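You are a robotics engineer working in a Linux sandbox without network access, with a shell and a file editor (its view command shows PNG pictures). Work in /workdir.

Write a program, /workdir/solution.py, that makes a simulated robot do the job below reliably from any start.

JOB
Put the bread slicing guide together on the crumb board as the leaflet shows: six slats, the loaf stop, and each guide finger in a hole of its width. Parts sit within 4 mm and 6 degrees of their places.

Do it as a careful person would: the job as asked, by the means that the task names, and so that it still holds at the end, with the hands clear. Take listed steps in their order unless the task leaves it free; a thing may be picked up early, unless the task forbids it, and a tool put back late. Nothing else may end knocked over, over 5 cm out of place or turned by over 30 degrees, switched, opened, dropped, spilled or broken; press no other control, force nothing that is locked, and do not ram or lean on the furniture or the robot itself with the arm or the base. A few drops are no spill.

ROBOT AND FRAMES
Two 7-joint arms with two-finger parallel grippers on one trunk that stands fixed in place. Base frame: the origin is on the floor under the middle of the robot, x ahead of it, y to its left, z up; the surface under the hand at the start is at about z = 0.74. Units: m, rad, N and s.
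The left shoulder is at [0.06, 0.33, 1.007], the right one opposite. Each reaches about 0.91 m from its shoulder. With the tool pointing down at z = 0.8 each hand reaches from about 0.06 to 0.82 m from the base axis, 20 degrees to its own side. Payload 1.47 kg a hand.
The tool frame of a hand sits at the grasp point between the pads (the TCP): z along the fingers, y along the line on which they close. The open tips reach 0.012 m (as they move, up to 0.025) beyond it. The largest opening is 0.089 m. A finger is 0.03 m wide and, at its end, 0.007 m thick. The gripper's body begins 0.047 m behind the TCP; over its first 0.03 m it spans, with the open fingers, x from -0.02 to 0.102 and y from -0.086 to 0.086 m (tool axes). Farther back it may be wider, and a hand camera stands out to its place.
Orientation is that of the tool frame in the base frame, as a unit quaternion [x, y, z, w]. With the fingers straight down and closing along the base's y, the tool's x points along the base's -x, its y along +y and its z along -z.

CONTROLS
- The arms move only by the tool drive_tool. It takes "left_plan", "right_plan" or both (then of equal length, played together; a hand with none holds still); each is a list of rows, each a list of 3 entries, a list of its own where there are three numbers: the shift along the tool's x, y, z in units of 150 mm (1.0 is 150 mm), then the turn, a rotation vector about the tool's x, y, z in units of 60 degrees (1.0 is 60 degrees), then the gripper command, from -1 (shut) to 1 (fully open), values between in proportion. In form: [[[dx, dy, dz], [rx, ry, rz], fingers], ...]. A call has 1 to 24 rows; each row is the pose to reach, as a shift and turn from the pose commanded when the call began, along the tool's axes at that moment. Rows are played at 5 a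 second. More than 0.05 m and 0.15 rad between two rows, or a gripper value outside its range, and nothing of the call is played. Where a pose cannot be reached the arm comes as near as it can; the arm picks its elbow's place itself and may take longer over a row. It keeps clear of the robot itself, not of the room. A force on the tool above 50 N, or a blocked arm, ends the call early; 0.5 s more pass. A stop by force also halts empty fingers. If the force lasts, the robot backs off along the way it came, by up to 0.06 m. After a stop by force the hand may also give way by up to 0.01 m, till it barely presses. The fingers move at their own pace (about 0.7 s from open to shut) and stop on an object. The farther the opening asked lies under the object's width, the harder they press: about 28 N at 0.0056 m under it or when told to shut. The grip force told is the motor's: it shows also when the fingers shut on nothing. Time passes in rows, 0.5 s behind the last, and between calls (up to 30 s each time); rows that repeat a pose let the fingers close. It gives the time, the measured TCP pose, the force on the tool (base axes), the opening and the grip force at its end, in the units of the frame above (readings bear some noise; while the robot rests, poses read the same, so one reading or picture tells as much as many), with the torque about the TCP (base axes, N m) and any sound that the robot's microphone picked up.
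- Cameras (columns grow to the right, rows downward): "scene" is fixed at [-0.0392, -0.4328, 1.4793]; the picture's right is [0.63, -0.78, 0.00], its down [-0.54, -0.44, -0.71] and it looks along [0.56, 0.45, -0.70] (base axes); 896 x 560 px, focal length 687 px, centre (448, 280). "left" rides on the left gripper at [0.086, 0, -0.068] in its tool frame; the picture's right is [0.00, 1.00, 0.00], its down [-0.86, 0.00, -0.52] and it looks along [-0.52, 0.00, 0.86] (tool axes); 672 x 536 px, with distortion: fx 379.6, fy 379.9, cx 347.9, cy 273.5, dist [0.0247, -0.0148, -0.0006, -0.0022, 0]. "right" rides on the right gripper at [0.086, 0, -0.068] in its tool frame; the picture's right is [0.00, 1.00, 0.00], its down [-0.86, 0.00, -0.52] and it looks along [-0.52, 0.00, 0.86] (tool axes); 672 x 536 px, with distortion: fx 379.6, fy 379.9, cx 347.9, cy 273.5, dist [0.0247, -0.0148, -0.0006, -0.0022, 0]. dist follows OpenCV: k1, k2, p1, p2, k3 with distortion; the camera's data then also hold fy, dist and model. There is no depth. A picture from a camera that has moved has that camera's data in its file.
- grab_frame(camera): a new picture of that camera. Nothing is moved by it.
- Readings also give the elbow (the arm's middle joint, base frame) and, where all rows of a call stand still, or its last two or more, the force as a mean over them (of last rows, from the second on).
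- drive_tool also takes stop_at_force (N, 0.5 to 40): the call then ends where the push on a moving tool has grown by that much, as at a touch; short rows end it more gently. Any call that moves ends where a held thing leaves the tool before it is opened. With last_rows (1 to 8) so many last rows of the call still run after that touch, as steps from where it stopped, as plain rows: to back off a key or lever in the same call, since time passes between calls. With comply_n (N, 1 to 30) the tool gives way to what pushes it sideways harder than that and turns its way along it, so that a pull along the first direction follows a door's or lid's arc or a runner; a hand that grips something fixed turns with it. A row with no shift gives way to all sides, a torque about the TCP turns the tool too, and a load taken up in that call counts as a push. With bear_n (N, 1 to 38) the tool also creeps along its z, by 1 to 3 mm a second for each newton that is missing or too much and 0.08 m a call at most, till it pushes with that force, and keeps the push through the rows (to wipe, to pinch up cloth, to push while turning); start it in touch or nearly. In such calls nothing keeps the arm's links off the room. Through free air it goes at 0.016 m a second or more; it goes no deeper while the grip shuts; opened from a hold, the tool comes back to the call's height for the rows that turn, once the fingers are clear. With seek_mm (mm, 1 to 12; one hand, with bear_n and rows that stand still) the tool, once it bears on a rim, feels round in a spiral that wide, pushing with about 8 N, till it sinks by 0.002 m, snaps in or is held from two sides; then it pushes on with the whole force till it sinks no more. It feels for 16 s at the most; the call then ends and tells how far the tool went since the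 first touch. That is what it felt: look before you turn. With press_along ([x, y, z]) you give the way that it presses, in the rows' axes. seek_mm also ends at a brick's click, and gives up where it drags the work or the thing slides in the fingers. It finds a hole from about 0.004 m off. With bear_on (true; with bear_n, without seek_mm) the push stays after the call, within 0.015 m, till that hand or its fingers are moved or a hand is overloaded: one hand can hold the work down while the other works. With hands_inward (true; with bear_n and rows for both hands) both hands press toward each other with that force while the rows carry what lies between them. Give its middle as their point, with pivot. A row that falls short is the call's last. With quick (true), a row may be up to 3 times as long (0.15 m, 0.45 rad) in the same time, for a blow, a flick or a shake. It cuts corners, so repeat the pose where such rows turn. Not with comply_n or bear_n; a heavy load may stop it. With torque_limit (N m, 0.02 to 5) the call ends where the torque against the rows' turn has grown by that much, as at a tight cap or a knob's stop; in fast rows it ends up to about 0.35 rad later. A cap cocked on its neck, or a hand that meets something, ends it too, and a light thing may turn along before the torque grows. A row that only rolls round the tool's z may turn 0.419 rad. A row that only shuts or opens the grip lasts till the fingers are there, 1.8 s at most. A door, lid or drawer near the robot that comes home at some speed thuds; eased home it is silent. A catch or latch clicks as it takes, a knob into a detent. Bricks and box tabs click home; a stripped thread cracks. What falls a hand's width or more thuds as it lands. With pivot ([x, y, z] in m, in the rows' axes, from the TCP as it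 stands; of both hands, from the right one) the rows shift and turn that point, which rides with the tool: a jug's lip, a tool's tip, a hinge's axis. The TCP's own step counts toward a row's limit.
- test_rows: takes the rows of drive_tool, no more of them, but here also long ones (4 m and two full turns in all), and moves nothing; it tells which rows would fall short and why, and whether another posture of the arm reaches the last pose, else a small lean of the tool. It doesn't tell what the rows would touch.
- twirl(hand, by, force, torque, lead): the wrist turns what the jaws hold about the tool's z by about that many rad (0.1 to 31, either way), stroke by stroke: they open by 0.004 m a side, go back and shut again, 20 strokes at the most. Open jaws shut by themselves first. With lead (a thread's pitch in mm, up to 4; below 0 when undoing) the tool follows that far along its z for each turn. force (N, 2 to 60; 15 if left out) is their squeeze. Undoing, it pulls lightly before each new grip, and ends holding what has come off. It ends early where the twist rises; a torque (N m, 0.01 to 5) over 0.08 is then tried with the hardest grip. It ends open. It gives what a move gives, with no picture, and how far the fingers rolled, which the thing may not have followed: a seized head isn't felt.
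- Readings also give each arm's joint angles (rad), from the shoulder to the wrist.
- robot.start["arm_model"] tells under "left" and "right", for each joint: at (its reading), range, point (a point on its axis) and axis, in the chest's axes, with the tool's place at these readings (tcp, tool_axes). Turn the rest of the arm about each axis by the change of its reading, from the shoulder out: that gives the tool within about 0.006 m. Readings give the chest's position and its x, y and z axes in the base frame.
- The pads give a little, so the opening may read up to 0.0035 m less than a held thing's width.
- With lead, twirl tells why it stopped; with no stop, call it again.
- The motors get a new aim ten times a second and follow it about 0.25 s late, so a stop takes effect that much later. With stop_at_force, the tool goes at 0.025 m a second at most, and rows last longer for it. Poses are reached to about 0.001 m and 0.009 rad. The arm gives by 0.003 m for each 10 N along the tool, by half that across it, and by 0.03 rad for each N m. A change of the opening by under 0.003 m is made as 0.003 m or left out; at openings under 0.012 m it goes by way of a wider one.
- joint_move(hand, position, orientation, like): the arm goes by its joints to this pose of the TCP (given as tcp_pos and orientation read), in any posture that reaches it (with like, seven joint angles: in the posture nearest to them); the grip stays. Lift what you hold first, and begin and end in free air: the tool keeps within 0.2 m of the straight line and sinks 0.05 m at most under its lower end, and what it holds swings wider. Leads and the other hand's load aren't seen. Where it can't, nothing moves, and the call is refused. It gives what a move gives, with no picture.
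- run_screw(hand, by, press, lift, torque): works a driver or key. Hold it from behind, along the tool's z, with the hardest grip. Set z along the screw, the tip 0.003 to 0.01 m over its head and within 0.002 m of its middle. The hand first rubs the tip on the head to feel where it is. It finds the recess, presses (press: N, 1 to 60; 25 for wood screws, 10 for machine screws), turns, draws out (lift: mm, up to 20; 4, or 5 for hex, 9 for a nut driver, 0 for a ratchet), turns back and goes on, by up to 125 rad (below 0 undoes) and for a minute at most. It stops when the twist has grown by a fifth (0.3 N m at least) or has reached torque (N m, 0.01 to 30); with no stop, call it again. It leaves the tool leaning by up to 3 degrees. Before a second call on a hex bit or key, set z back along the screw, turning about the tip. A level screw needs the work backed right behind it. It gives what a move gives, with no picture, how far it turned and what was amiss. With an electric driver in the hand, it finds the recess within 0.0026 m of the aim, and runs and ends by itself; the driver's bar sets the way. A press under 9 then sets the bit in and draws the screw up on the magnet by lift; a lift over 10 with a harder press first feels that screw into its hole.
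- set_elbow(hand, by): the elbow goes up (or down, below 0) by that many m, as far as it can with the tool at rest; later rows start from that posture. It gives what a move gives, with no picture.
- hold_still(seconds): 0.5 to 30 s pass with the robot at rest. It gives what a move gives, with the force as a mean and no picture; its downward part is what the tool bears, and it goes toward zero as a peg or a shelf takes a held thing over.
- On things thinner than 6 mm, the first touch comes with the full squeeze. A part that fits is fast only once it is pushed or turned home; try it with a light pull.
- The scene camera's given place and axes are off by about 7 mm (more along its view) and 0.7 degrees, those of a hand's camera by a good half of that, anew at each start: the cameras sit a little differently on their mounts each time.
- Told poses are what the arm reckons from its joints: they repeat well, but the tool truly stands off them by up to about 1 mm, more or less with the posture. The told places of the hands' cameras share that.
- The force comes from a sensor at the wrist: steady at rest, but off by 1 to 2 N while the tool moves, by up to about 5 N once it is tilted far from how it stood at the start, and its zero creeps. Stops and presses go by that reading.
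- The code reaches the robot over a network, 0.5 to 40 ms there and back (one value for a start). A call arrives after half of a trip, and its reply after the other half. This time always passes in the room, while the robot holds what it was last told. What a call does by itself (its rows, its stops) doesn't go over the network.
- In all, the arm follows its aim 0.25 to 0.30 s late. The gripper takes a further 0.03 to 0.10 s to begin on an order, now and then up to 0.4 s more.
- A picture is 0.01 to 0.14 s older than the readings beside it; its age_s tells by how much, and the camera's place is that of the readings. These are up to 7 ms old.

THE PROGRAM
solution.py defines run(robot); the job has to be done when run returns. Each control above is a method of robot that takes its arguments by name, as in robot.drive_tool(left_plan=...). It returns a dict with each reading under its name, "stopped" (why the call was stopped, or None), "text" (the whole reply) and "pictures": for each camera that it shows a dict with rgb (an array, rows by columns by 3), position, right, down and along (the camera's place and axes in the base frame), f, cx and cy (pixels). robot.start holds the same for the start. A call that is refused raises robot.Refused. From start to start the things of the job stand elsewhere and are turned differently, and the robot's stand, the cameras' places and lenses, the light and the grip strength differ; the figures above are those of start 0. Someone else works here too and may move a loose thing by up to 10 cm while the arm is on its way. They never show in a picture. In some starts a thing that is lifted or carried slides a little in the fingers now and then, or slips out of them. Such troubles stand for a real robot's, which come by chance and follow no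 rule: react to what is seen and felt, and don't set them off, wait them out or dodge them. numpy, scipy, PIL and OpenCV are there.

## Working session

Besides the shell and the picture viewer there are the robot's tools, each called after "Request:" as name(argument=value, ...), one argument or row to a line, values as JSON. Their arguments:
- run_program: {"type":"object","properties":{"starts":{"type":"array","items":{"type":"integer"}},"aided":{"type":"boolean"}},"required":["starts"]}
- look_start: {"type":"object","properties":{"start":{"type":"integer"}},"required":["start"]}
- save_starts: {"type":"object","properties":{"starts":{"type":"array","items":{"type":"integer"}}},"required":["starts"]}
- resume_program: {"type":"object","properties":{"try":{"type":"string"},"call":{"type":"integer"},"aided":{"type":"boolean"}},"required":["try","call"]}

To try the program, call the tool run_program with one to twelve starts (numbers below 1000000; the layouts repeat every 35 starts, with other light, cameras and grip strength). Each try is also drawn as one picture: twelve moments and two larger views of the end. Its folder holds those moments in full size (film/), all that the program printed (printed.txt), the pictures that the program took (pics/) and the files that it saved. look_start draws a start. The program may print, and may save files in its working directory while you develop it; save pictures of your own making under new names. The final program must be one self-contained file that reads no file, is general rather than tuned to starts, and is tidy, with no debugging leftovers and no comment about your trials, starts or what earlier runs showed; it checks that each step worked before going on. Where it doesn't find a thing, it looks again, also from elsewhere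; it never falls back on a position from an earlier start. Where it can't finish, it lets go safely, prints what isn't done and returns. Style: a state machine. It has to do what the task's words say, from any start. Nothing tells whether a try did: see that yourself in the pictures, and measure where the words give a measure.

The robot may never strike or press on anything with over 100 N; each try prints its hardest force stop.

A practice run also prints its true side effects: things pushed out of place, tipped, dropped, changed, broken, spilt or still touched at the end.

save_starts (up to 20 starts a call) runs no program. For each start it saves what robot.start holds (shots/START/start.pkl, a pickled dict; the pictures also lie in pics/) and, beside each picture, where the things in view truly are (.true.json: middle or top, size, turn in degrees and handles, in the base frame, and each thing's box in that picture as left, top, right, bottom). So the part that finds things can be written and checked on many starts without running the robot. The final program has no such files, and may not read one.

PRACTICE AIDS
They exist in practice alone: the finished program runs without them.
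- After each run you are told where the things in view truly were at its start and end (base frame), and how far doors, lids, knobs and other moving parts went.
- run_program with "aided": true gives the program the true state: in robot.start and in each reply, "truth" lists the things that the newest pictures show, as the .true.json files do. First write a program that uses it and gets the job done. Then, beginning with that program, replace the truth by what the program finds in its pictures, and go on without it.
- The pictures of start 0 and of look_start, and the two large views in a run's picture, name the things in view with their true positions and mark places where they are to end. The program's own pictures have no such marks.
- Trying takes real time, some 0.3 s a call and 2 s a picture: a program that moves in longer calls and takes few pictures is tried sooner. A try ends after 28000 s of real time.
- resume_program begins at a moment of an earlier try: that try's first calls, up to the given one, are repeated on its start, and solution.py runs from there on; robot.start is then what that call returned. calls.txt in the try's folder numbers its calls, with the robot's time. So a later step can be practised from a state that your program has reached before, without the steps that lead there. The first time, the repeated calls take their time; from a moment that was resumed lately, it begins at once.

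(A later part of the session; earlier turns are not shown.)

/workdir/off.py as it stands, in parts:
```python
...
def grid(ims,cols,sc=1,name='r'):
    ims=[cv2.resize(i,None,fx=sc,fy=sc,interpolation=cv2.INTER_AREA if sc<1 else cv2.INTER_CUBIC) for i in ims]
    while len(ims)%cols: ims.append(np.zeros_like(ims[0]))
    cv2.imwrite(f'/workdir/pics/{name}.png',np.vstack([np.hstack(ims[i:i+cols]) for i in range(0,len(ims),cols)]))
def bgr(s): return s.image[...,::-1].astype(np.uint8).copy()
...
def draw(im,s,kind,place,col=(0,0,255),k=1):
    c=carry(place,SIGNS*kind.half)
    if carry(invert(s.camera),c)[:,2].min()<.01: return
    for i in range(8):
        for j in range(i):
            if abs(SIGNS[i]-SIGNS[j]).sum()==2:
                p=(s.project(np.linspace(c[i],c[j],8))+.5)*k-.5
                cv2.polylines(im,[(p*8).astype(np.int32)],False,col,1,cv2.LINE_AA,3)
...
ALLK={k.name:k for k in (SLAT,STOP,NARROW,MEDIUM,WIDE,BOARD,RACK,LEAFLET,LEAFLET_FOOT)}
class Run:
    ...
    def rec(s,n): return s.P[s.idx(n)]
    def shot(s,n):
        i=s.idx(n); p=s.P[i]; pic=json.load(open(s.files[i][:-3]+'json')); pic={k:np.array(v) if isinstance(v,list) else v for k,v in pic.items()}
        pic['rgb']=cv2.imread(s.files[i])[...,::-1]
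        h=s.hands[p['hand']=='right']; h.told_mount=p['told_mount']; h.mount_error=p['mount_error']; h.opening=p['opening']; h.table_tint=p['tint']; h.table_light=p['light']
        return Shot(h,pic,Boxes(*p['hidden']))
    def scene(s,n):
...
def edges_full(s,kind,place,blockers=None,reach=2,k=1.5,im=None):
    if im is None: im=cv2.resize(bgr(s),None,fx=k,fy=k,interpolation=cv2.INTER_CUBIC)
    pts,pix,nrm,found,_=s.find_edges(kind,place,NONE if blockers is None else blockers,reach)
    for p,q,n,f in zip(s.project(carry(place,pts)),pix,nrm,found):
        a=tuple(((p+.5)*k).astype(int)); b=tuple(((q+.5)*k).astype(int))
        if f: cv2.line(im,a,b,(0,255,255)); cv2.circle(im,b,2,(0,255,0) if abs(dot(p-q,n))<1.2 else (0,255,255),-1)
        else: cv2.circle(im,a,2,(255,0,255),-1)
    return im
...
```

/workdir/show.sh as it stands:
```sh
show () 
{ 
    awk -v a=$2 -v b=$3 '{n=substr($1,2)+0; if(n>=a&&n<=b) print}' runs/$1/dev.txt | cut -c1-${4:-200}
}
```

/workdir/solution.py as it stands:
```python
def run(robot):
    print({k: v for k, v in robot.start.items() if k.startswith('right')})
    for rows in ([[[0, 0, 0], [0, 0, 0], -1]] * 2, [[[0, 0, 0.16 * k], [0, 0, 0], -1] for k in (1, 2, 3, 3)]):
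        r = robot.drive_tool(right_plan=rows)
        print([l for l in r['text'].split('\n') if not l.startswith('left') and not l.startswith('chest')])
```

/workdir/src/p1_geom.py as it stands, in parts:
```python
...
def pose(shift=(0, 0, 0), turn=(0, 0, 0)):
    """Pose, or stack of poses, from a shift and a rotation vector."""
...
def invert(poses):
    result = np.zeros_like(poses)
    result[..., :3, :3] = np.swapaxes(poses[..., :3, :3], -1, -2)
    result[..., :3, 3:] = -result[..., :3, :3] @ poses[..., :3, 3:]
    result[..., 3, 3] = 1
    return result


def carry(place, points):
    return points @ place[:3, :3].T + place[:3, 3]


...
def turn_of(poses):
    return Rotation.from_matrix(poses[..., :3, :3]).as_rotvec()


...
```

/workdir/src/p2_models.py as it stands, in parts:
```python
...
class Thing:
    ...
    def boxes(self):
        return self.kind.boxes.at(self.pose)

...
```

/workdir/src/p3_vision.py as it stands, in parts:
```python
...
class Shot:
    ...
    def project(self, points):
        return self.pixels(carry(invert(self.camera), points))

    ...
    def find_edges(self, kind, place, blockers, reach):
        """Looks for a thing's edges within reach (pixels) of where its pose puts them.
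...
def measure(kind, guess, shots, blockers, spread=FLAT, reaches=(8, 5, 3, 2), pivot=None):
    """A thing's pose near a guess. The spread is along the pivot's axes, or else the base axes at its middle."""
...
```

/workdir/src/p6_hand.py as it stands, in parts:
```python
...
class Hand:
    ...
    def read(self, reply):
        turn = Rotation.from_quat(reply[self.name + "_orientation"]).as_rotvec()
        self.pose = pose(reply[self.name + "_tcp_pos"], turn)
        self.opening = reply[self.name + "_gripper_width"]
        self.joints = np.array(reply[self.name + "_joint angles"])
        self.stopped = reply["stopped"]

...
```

```bash
cd /workdir && . ./show.sh; show 011_start3 420 458 170 | grep -v "T held"; cat > t15.py <<'EOF'
exec(open('/workdir/off.py').read())
R=Run('011_start3')
ns=[p['n'] for p in R.P if 450<p['n']<490]+[[p['n'] for p in R.P if 490<p['n']<549][9]]; print(ns)
grid([bgr(R.shot(n)) for n in ns[-6:]],3,.7)
EOF
python t15.py
```

```text
[421 536s] align (0.1) 
[422 538s]   feel: off goal [ 0.5 -0.6  3.9] force [-1.4  0.5  5.4] width 12.0
[422 538s] insert (0.0) 
[426 542s]   shows 1.00
[426 542s] release (0.1) 
[426 542s] choose (0.4) left wide guide finger [0.668, 0.375, 0.798] up[-0.01, -0.0, 1.0] -> step 4 [-18.0, 80.0, 2] lean 0 cost 0.34 open 32 grasp [ 4.   -0.   51.42] sk
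[431 551s]   measure rack [ 0.53  0.6  -0.27  0.02  0.01 -0.  ] support 1.00 of 23
[431 551s]   measure wide guide finger [-0.04 -0.21 -0.03  0.09 -0.01  0.06] support 0.95 of 37
[431 551s]   shows 1.00
[433 552s]   measure wide guide finger [-0.04  0.02 -0.04  0.05 -0.01 -0.02] support 0.98 of 38
[433 552s]   shows 1.00
[433 552s] approach (0.1) 
[442 563s] grip (0.0) width 12.0 joints off [ 0.09  0.   -0.11  0.    0.07 -0.   -0.04]
[446 571s]   measure wide guide finger [ 0.43  0.06  0.49  0.08 -0.1   0.  ] support 0.48 of 10
[446 571s]   measure wide guide finger [ 0.8  -0.02  0.7   0.02 -1.07  0.  ] support 0.48 of 10
[446 571s]   measure wide guide finger [ 3.23 -0.15  1.42 -0.02 -1.51  0.01] support 0.22 of 4
[446 571s]   measure wide guide finger [ 2.72 -0.1   1.19 -0.   -1.42  0.01] support 0.25 of 5
[446 571s]   measure wide guide finger [ 7.51 -0.81  4.12 -0.23 -4.27  0.03] support 0.62 of 12
[446 571s]   measure wide guide finger [ 4.77 -0.49  5.33 -0.13 -2.44  0.03] support 0.86 of 18
[446 571s]   measure wide guide finger [ 3.36 -0.28 -2.78 -0.13 -3.21  0.01] support 0.86 of 18
[446 571s]   measure wide guide finger [ 0.47  0.07 -0.44  0.05 -1.04 -0.  ] support 0.52 of 11
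[446 571s]   measure wide guide finger [ 0.8  -0.02  0.7   0.02 -1.07  0.  ] support 0.48 of 10
[446 571s]   measure wide guide finger [ 0.53 -0.   -0.08  0.02 -1.15  0.  ] support 0.38 of 8
[446 571s]   measure wide guide finger [ 0.33  0.   -0.05  0.01 -0.78  0.  ] support 0.38 of 7
[446 571s]   measure wide guide finger [ 0.28  0.01 -0.04  0.01 -0.6  -0.  ] support 0.38 of 8
[446 571s]   measure wide guide finger [ 0.09  0.   -0.03  0.01 -0.51  0.  ] support 0.38 of 8
[446 571s]   measure wide guide finger [ 0.08  0.   -0.01  0.   -0.18 -0.  ] support 0.38 of 8
[446 571s]   measure wide guide finger [ 0.34  0.02  0.02 -0.01  0.32 -0.  ] support 0.24 of 5
[446 571s]   measure crumb board [-0.01  0.28 -0.28  0.08  0.04 -0.01] support 1.00 of 217
[446 571s] carry (0.3) 
[449 573s]   measure crumb board [ 0.08 -0.1  -0.37  0.09  0.04  0.01] support 0.97 of 180
[452 576s] align (0.1) 
[453 578s]   feel: off goal [-0.5 -0.3  0.3] force [-0.1 -0.8 -0.2] width 12.0
[453 578s] insert (0.0) 
[457 581s]   shows 1.00
[457 581s] release (0.1) 
[457, 466, 468, 480, 487, 533]
```

View /workdir/pics/r.png

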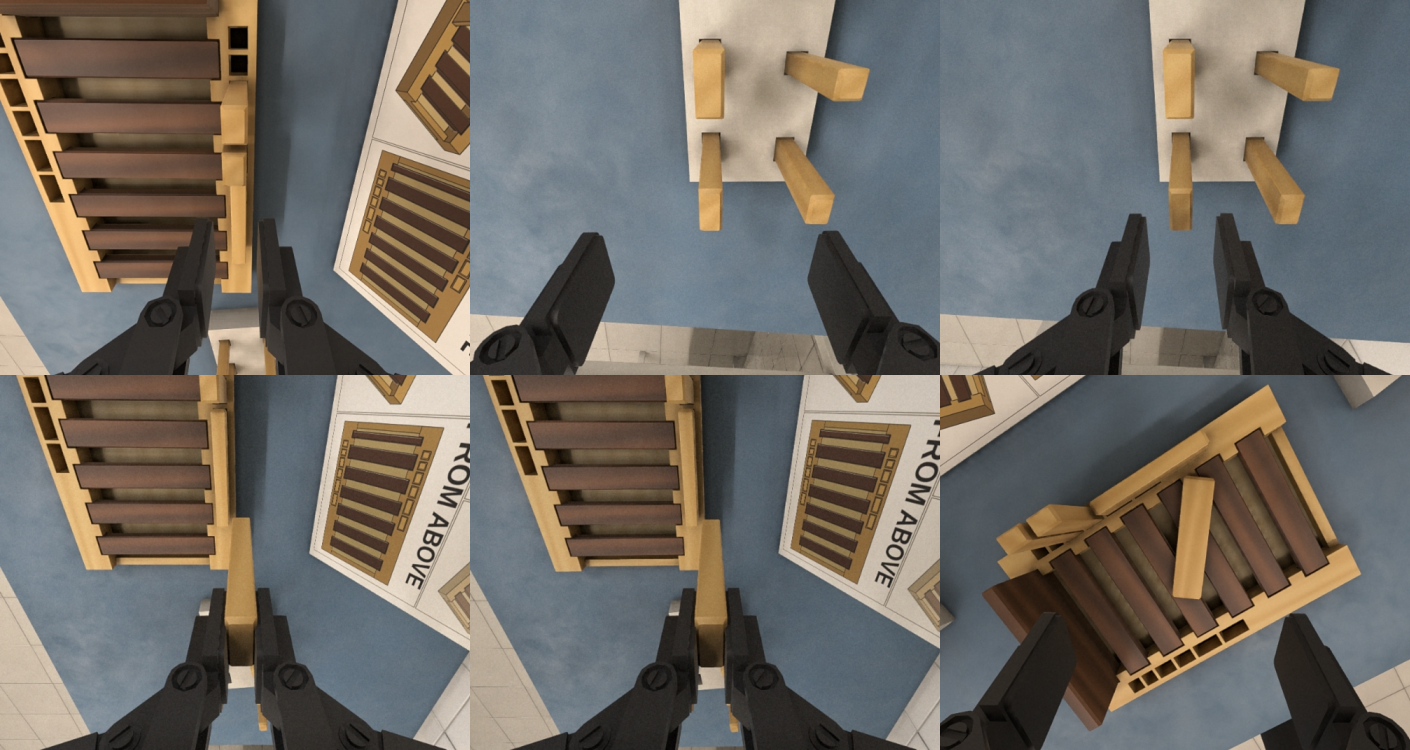

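```bash
cd /workdir && cat > t15.py <<'EOF'
exec(open('/workdir/off.py').read())
ims=[]
for run,ns in(('011_start3',(446,449)),('011_start11',[p['n'] for p in Run('011_start11').P if 236<p['n']<=247][:4])):
  R=Run(run)
  for n in ns:
    s=R.shot(n); k,T=R.rec(n)['load']; im=bgr(s); draw(im,s,ALLK[k],s.tool@T); ims.append(im); print(run,n,T[:3,3],s.hand.opening)
grid(ims,3,.7)
EOF
python t15.py; . ./show.sh; show 011_start11 222 247 170 | grep -v "measure slat.*0\.[0-5]. of"|head -30
```

```text
011_start3 446 [ 0.004  -0.      0.0514] 0.012
011_start3 449 [-0.0008 -0.0005  0.0761] 0.012
011_start11 239 [-0.0098  0.      0.025 ] 0.0241
011_start11 241 [-0.0098  0.      0.025 ] 0.0241
011_start11 243 [-0.0098  0.      0.025 ] 0.0241
011_start11 245 [-0.0098  0.      0.025 ] 0.0241
[224 289s]   measure slat [-0.17 -0.35 -0.1  -0.    0.    0.04] support 0.92 of 38
[224 289s]   shows 1.00
[227 292s]   measure slat [ 0.22 -0.01 -0.32 -0.02 -0.   -0.05] support 1.00 of 37
[227 292s]   shows 1.00
[227 292s] approach (0.1) 
[236 302s] grip (0.0) width 24.1 joints off [ 0.07  0.   -0.17  0.01 -0.41 -0.03 -0.05]
[239 306s]   T held [-8.68 -0.06 27.21] believed [-9.81  0.   25.03] tilt 0
[241 308s]   T held [-8.6  -0.21 27.48] believed [-9.81  0.   25.03] tilt 0
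[241 308s]   measure slat [-0.76  1.71  0.24  0.48  0.08  0.3 ] support 0.61 of 14
[241 308s]   measure slat [-0.79 -6.92 -0.66 -3.67  0.09  0.34] support 0.76 of 18
[243 309s]   T held [-8.94 -0.13 27.87] believed [-9.81  0.   25.03] tilt 0
[243 309s]   measure slat [ 0.36  1.22 -1.    6.03 -0.07  0.25] support 0.69 of 16
[243 309s]   measure slat [ 0.36  1.22 -1.    6.03 -0.07  0.25] support 0.69 of 16
[245 311s]   T held [-8.26 -0.64 26.88] believed [-9.81  0.   25.03] tilt 0
[245 311s]   measure slat [-0.7  -6.5  -0.16 -5.35  0.08  0.37] support 0.71 of 16
[247 313s]   T held [-8.05  0.19 27.44] believed [-9.81  0.   25.03] tilt 0
[247 313s]   measure slat [ 0.39  1.55 -1.19  4.58 -0.07  0.24] support 0.68 of 15
[247 313s]   measure slat [ 0.39  1.55 -1.19  4.58 -0.07  0.24] support 0.68 of 15
[247 313s] carry RAISED Setback('the slat cannot be made out in the hand')
```

View /workdir/pics/r.png

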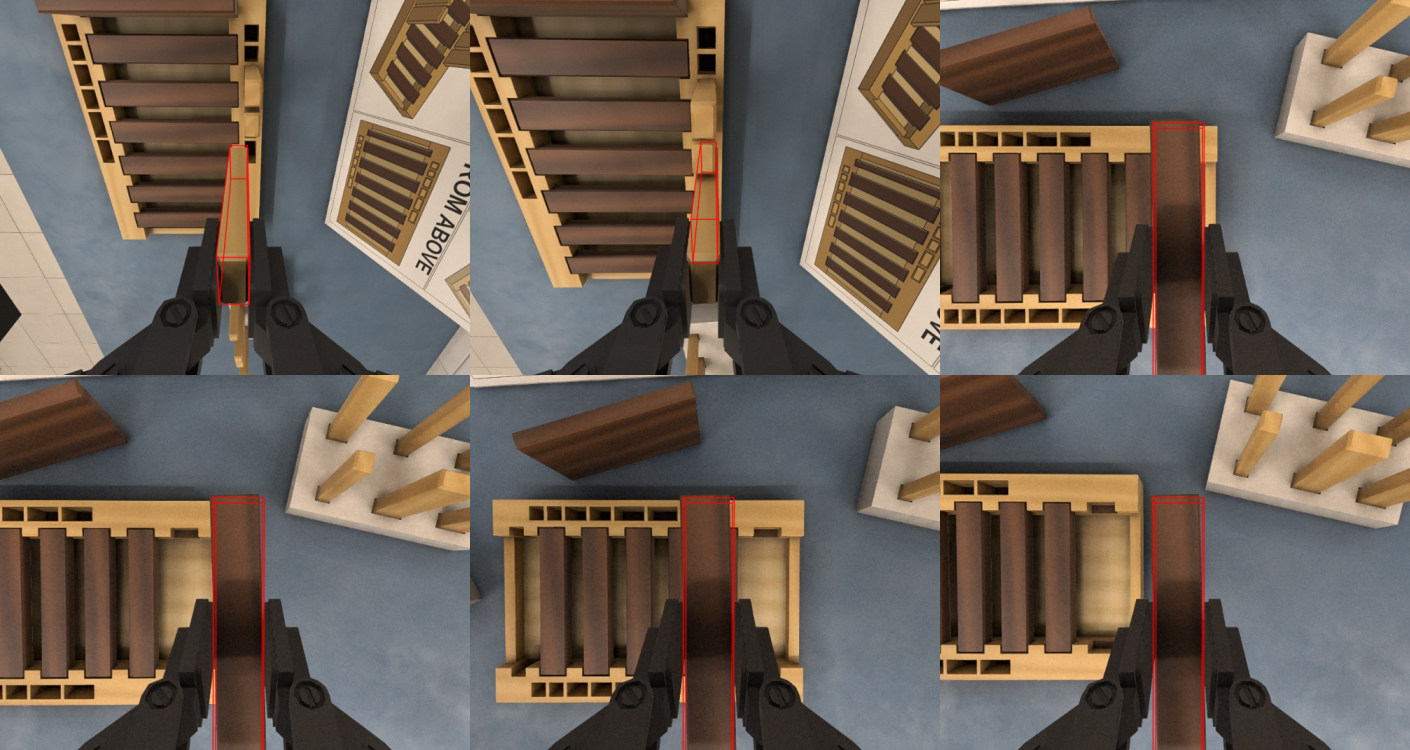

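```bash
cd /workdir && cat > t15.py <<'EOF'
exec(open('/workdir/off.py').read())
R=Run('011_start11'); ims=[]
for n in (241,245):
    s=R.shot(n); k,T=R.rec(n)['load']; sc=R.scene(n); k=ALLK[k]
    for spread,reaches in((IN_HAND,(6,4,2)),(SLID_IN_HAND,(24,12,6,3,2))):
        f=measure(k,s.tool@T,[s],sc.boxes(),spread,reaches,s.tool); print(f.support,f.count,(invert(s.tool)@f.pose)[:3,3]*1e3,np.degrees(turn_of(invert(s.tool)@f.pose@invert(T))))
        ims.append(edges_full(s,k,f.pose,sc.boxes(),2,2)[300:1072,520:860])
grid(ims,4)
EOF
python t15.py
```

```text
0.611111111111111 14.666666666666666 [-8.2057 -0.7586 25.6712] [ 0.2214  0.4754 -0.2139]
0.5633528265107212 13.520467836257309 [-8.037  -0.4073 23.7566] [ 0.1701  2.9357 -0.2285]
0.5441176470588237 13.058823529411764 [-8.7504 -0.7862 25.491 ] [ 0.2058  0.3301 -0.1684]
0.5370370370370373 12.888888888888888 [-8.0694 -0.3725 23.6848] [ 0.1588  3.2585 -0.2116]
```

View /workdir/pics/r.png

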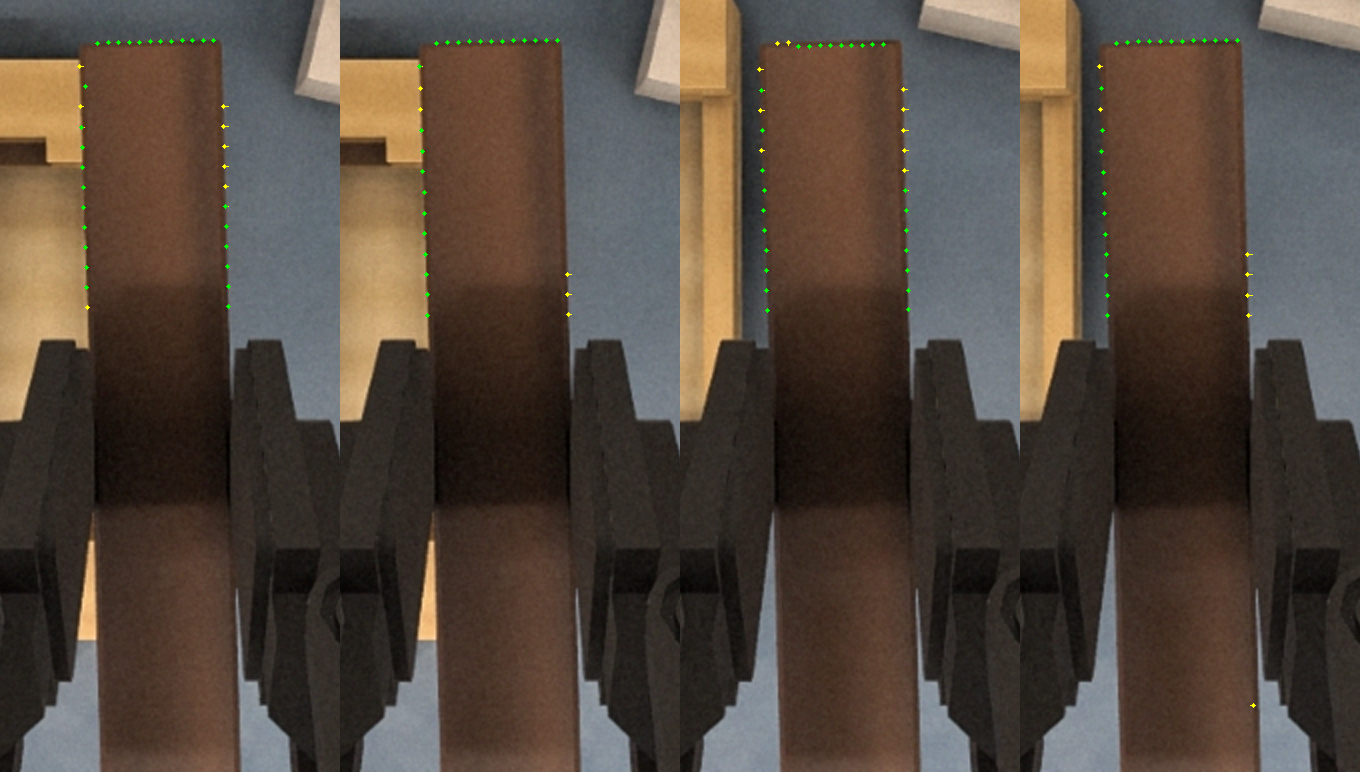

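```bash
cd /workdir && cat > t16.py <<'EOF'
exec(open('/workdir/off.py').read())
R=Run('011_start11'); s=R.shot(245); k,T=R.rec(245)['load']; sc=R.scene(245)
P=s.tool@pose((.0012,-.0006,.0022))@T
e=s.find_edges(SLAT,P,sc.boxes(),6)
for p,q,n in zip(e.points,e.pixels,e.normals): print((p*1e3).round(1),q.round(0),'%.1f'%dot(q-s.project(carry(P,p)),n))
im=cv2.resize(bgr(s)[160:300,290:400],None,fx=6,fy=6,interpolation=cv2.INTER_CUBIC)
grid([cv2.convertScaleAbs(im,alpha=1.6)],1)
EOF
python t16.py
```

```text
[-12.  -53.2   4. ] [309. 525.] -6.2
[-12.  -49.7   4. ] [309. 515.] -6.0
[-12.  -46.3   4. ] [309. 505.] -5.3
[-12.  -42.9   4. ] [308. 495.] -5.1
[-12.  -39.5   4. ] [308. 485.] -5.0
[-12.   22.3   4. ] [304. 304.] 0.2
[-12.   25.7   4. ] [303. 294.] 0.9
[-12.   29.2   4. ] [303. 284.] 1.0
[-12.   32.6   4. ] [303. 274.] 1.1
[-12.  36.   4.] [301. 264.] 2.1
[-12.   39.5   4. ] [302. 254.] 2.0
[-12.   42.9   4. ] [302. 244.] 2.1
[-12.   46.3   4. ] [301. 234.] 3.0
[-12.   49.7   4. ] [300. 223.] 3.1
[-12.   53.2   4. ] [300. 213.] 3.1
[-12.   56.6   4. ] [299. 203.] 4.1
[-12.  60.   4.] [300. 193.] 3.1
[-12.   63.5   4. ] [299. 183.] 4.0
[-9.6 67.5  4. ] [310. 171.] -0.1
[-7.9 67.5  4. ] [316. 171.] 0.1
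[-6.1 67.5  4. ] [321. 171.] 0.1
[-4.4 67.5  4. ] [326. 171.] 0.1
[-2.6 67.5  4. ] [331. 171.] 0.1
[-0.9 67.5  4. ] [336. 170.] 0.2
[ 0.9 67.5  4. ] [342. 170.] 0.7
[ 2.6 67.5  4. ] [347. 170.] 1.1
[ 4.4 67.5  4. ] [352. 170.] 1.0
[ 6.1 67.5  4. ] [357. 170.] 1.1
[ 7.9 67.5  4. ] [362. 172.] -1.0
[ 9.6 67.5  4. ] [368. 170.] 1.1
[12.  63.5  4. ] [371. 183.] -4.0
[12. 60.  4.] [371. 193.] -3.2
[12.  56.6  4. ] [371. 203.] -3.0
[12.  53.2  4. ] [371. 213.] -3.0
[12.  49.7  4. ] [372. 224.] -2.8
[12.  46.3  4. ] [372. 234.] -2.4
[12.  42.9  4. ] [372. 244.] -2.1
[12.  39.5  4. ] [373. 254.] -1.8
[12. 36.  4.] [373. 264.] -1.7
[12.  32.6  4. ] [373. 274.] -1.5
[12.  29.2  4. ] [373. 284.] -0.8
[12.  25.7  4. ] [374. 294.] -0.7
[12.  22.3  4. ] [374. 304.] -0.6
[ 12.  -39.5   4. ] [379. 485.] 5.0
[ 12.  -42.9   4. ] [376. 495.] 2.1
[ 12.  -46.3   4. ] [379. 505.] 5.9
[ 12.  -49.7   4. ] [379. 515.] 6.0
[ 12.  -53.2   4. ] [379. 525.] 6.1
```

View /workdir/pics/r.png

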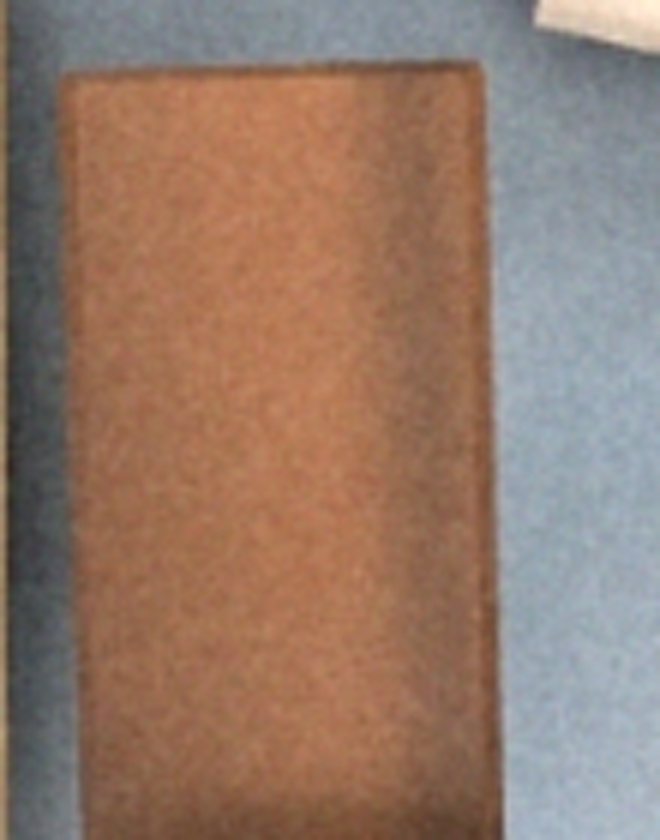

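```bash
cd /workdir && ./build.sh && wc -l src/*.py solution.py && cat build.sh
```

```text
1824 solution.py
   103 src/dev.py
    35 src/exp_survey.py
   150 src/p1_geom.py
   241 src/p2_models.py
   346 src/p3_vision.py
   195 src/p4_scene.py
   322 src/p5_plan.py
   176 src/p6_hand.py
   291 src/p7_job.py
  1824 solution.py
  3683 total
#!/bin/bash
# build.sh [final | extra dev file]
cd /workdir
if [ "$1" = final ]; then cat src/p[0-9]*.py > solution.py; else cat src/p[0-9]*.py src/dev.py $1 > solution.py; fi
python -c "import ast;ast.parse(open('solution.py').read())" && wc -l solution.py
```

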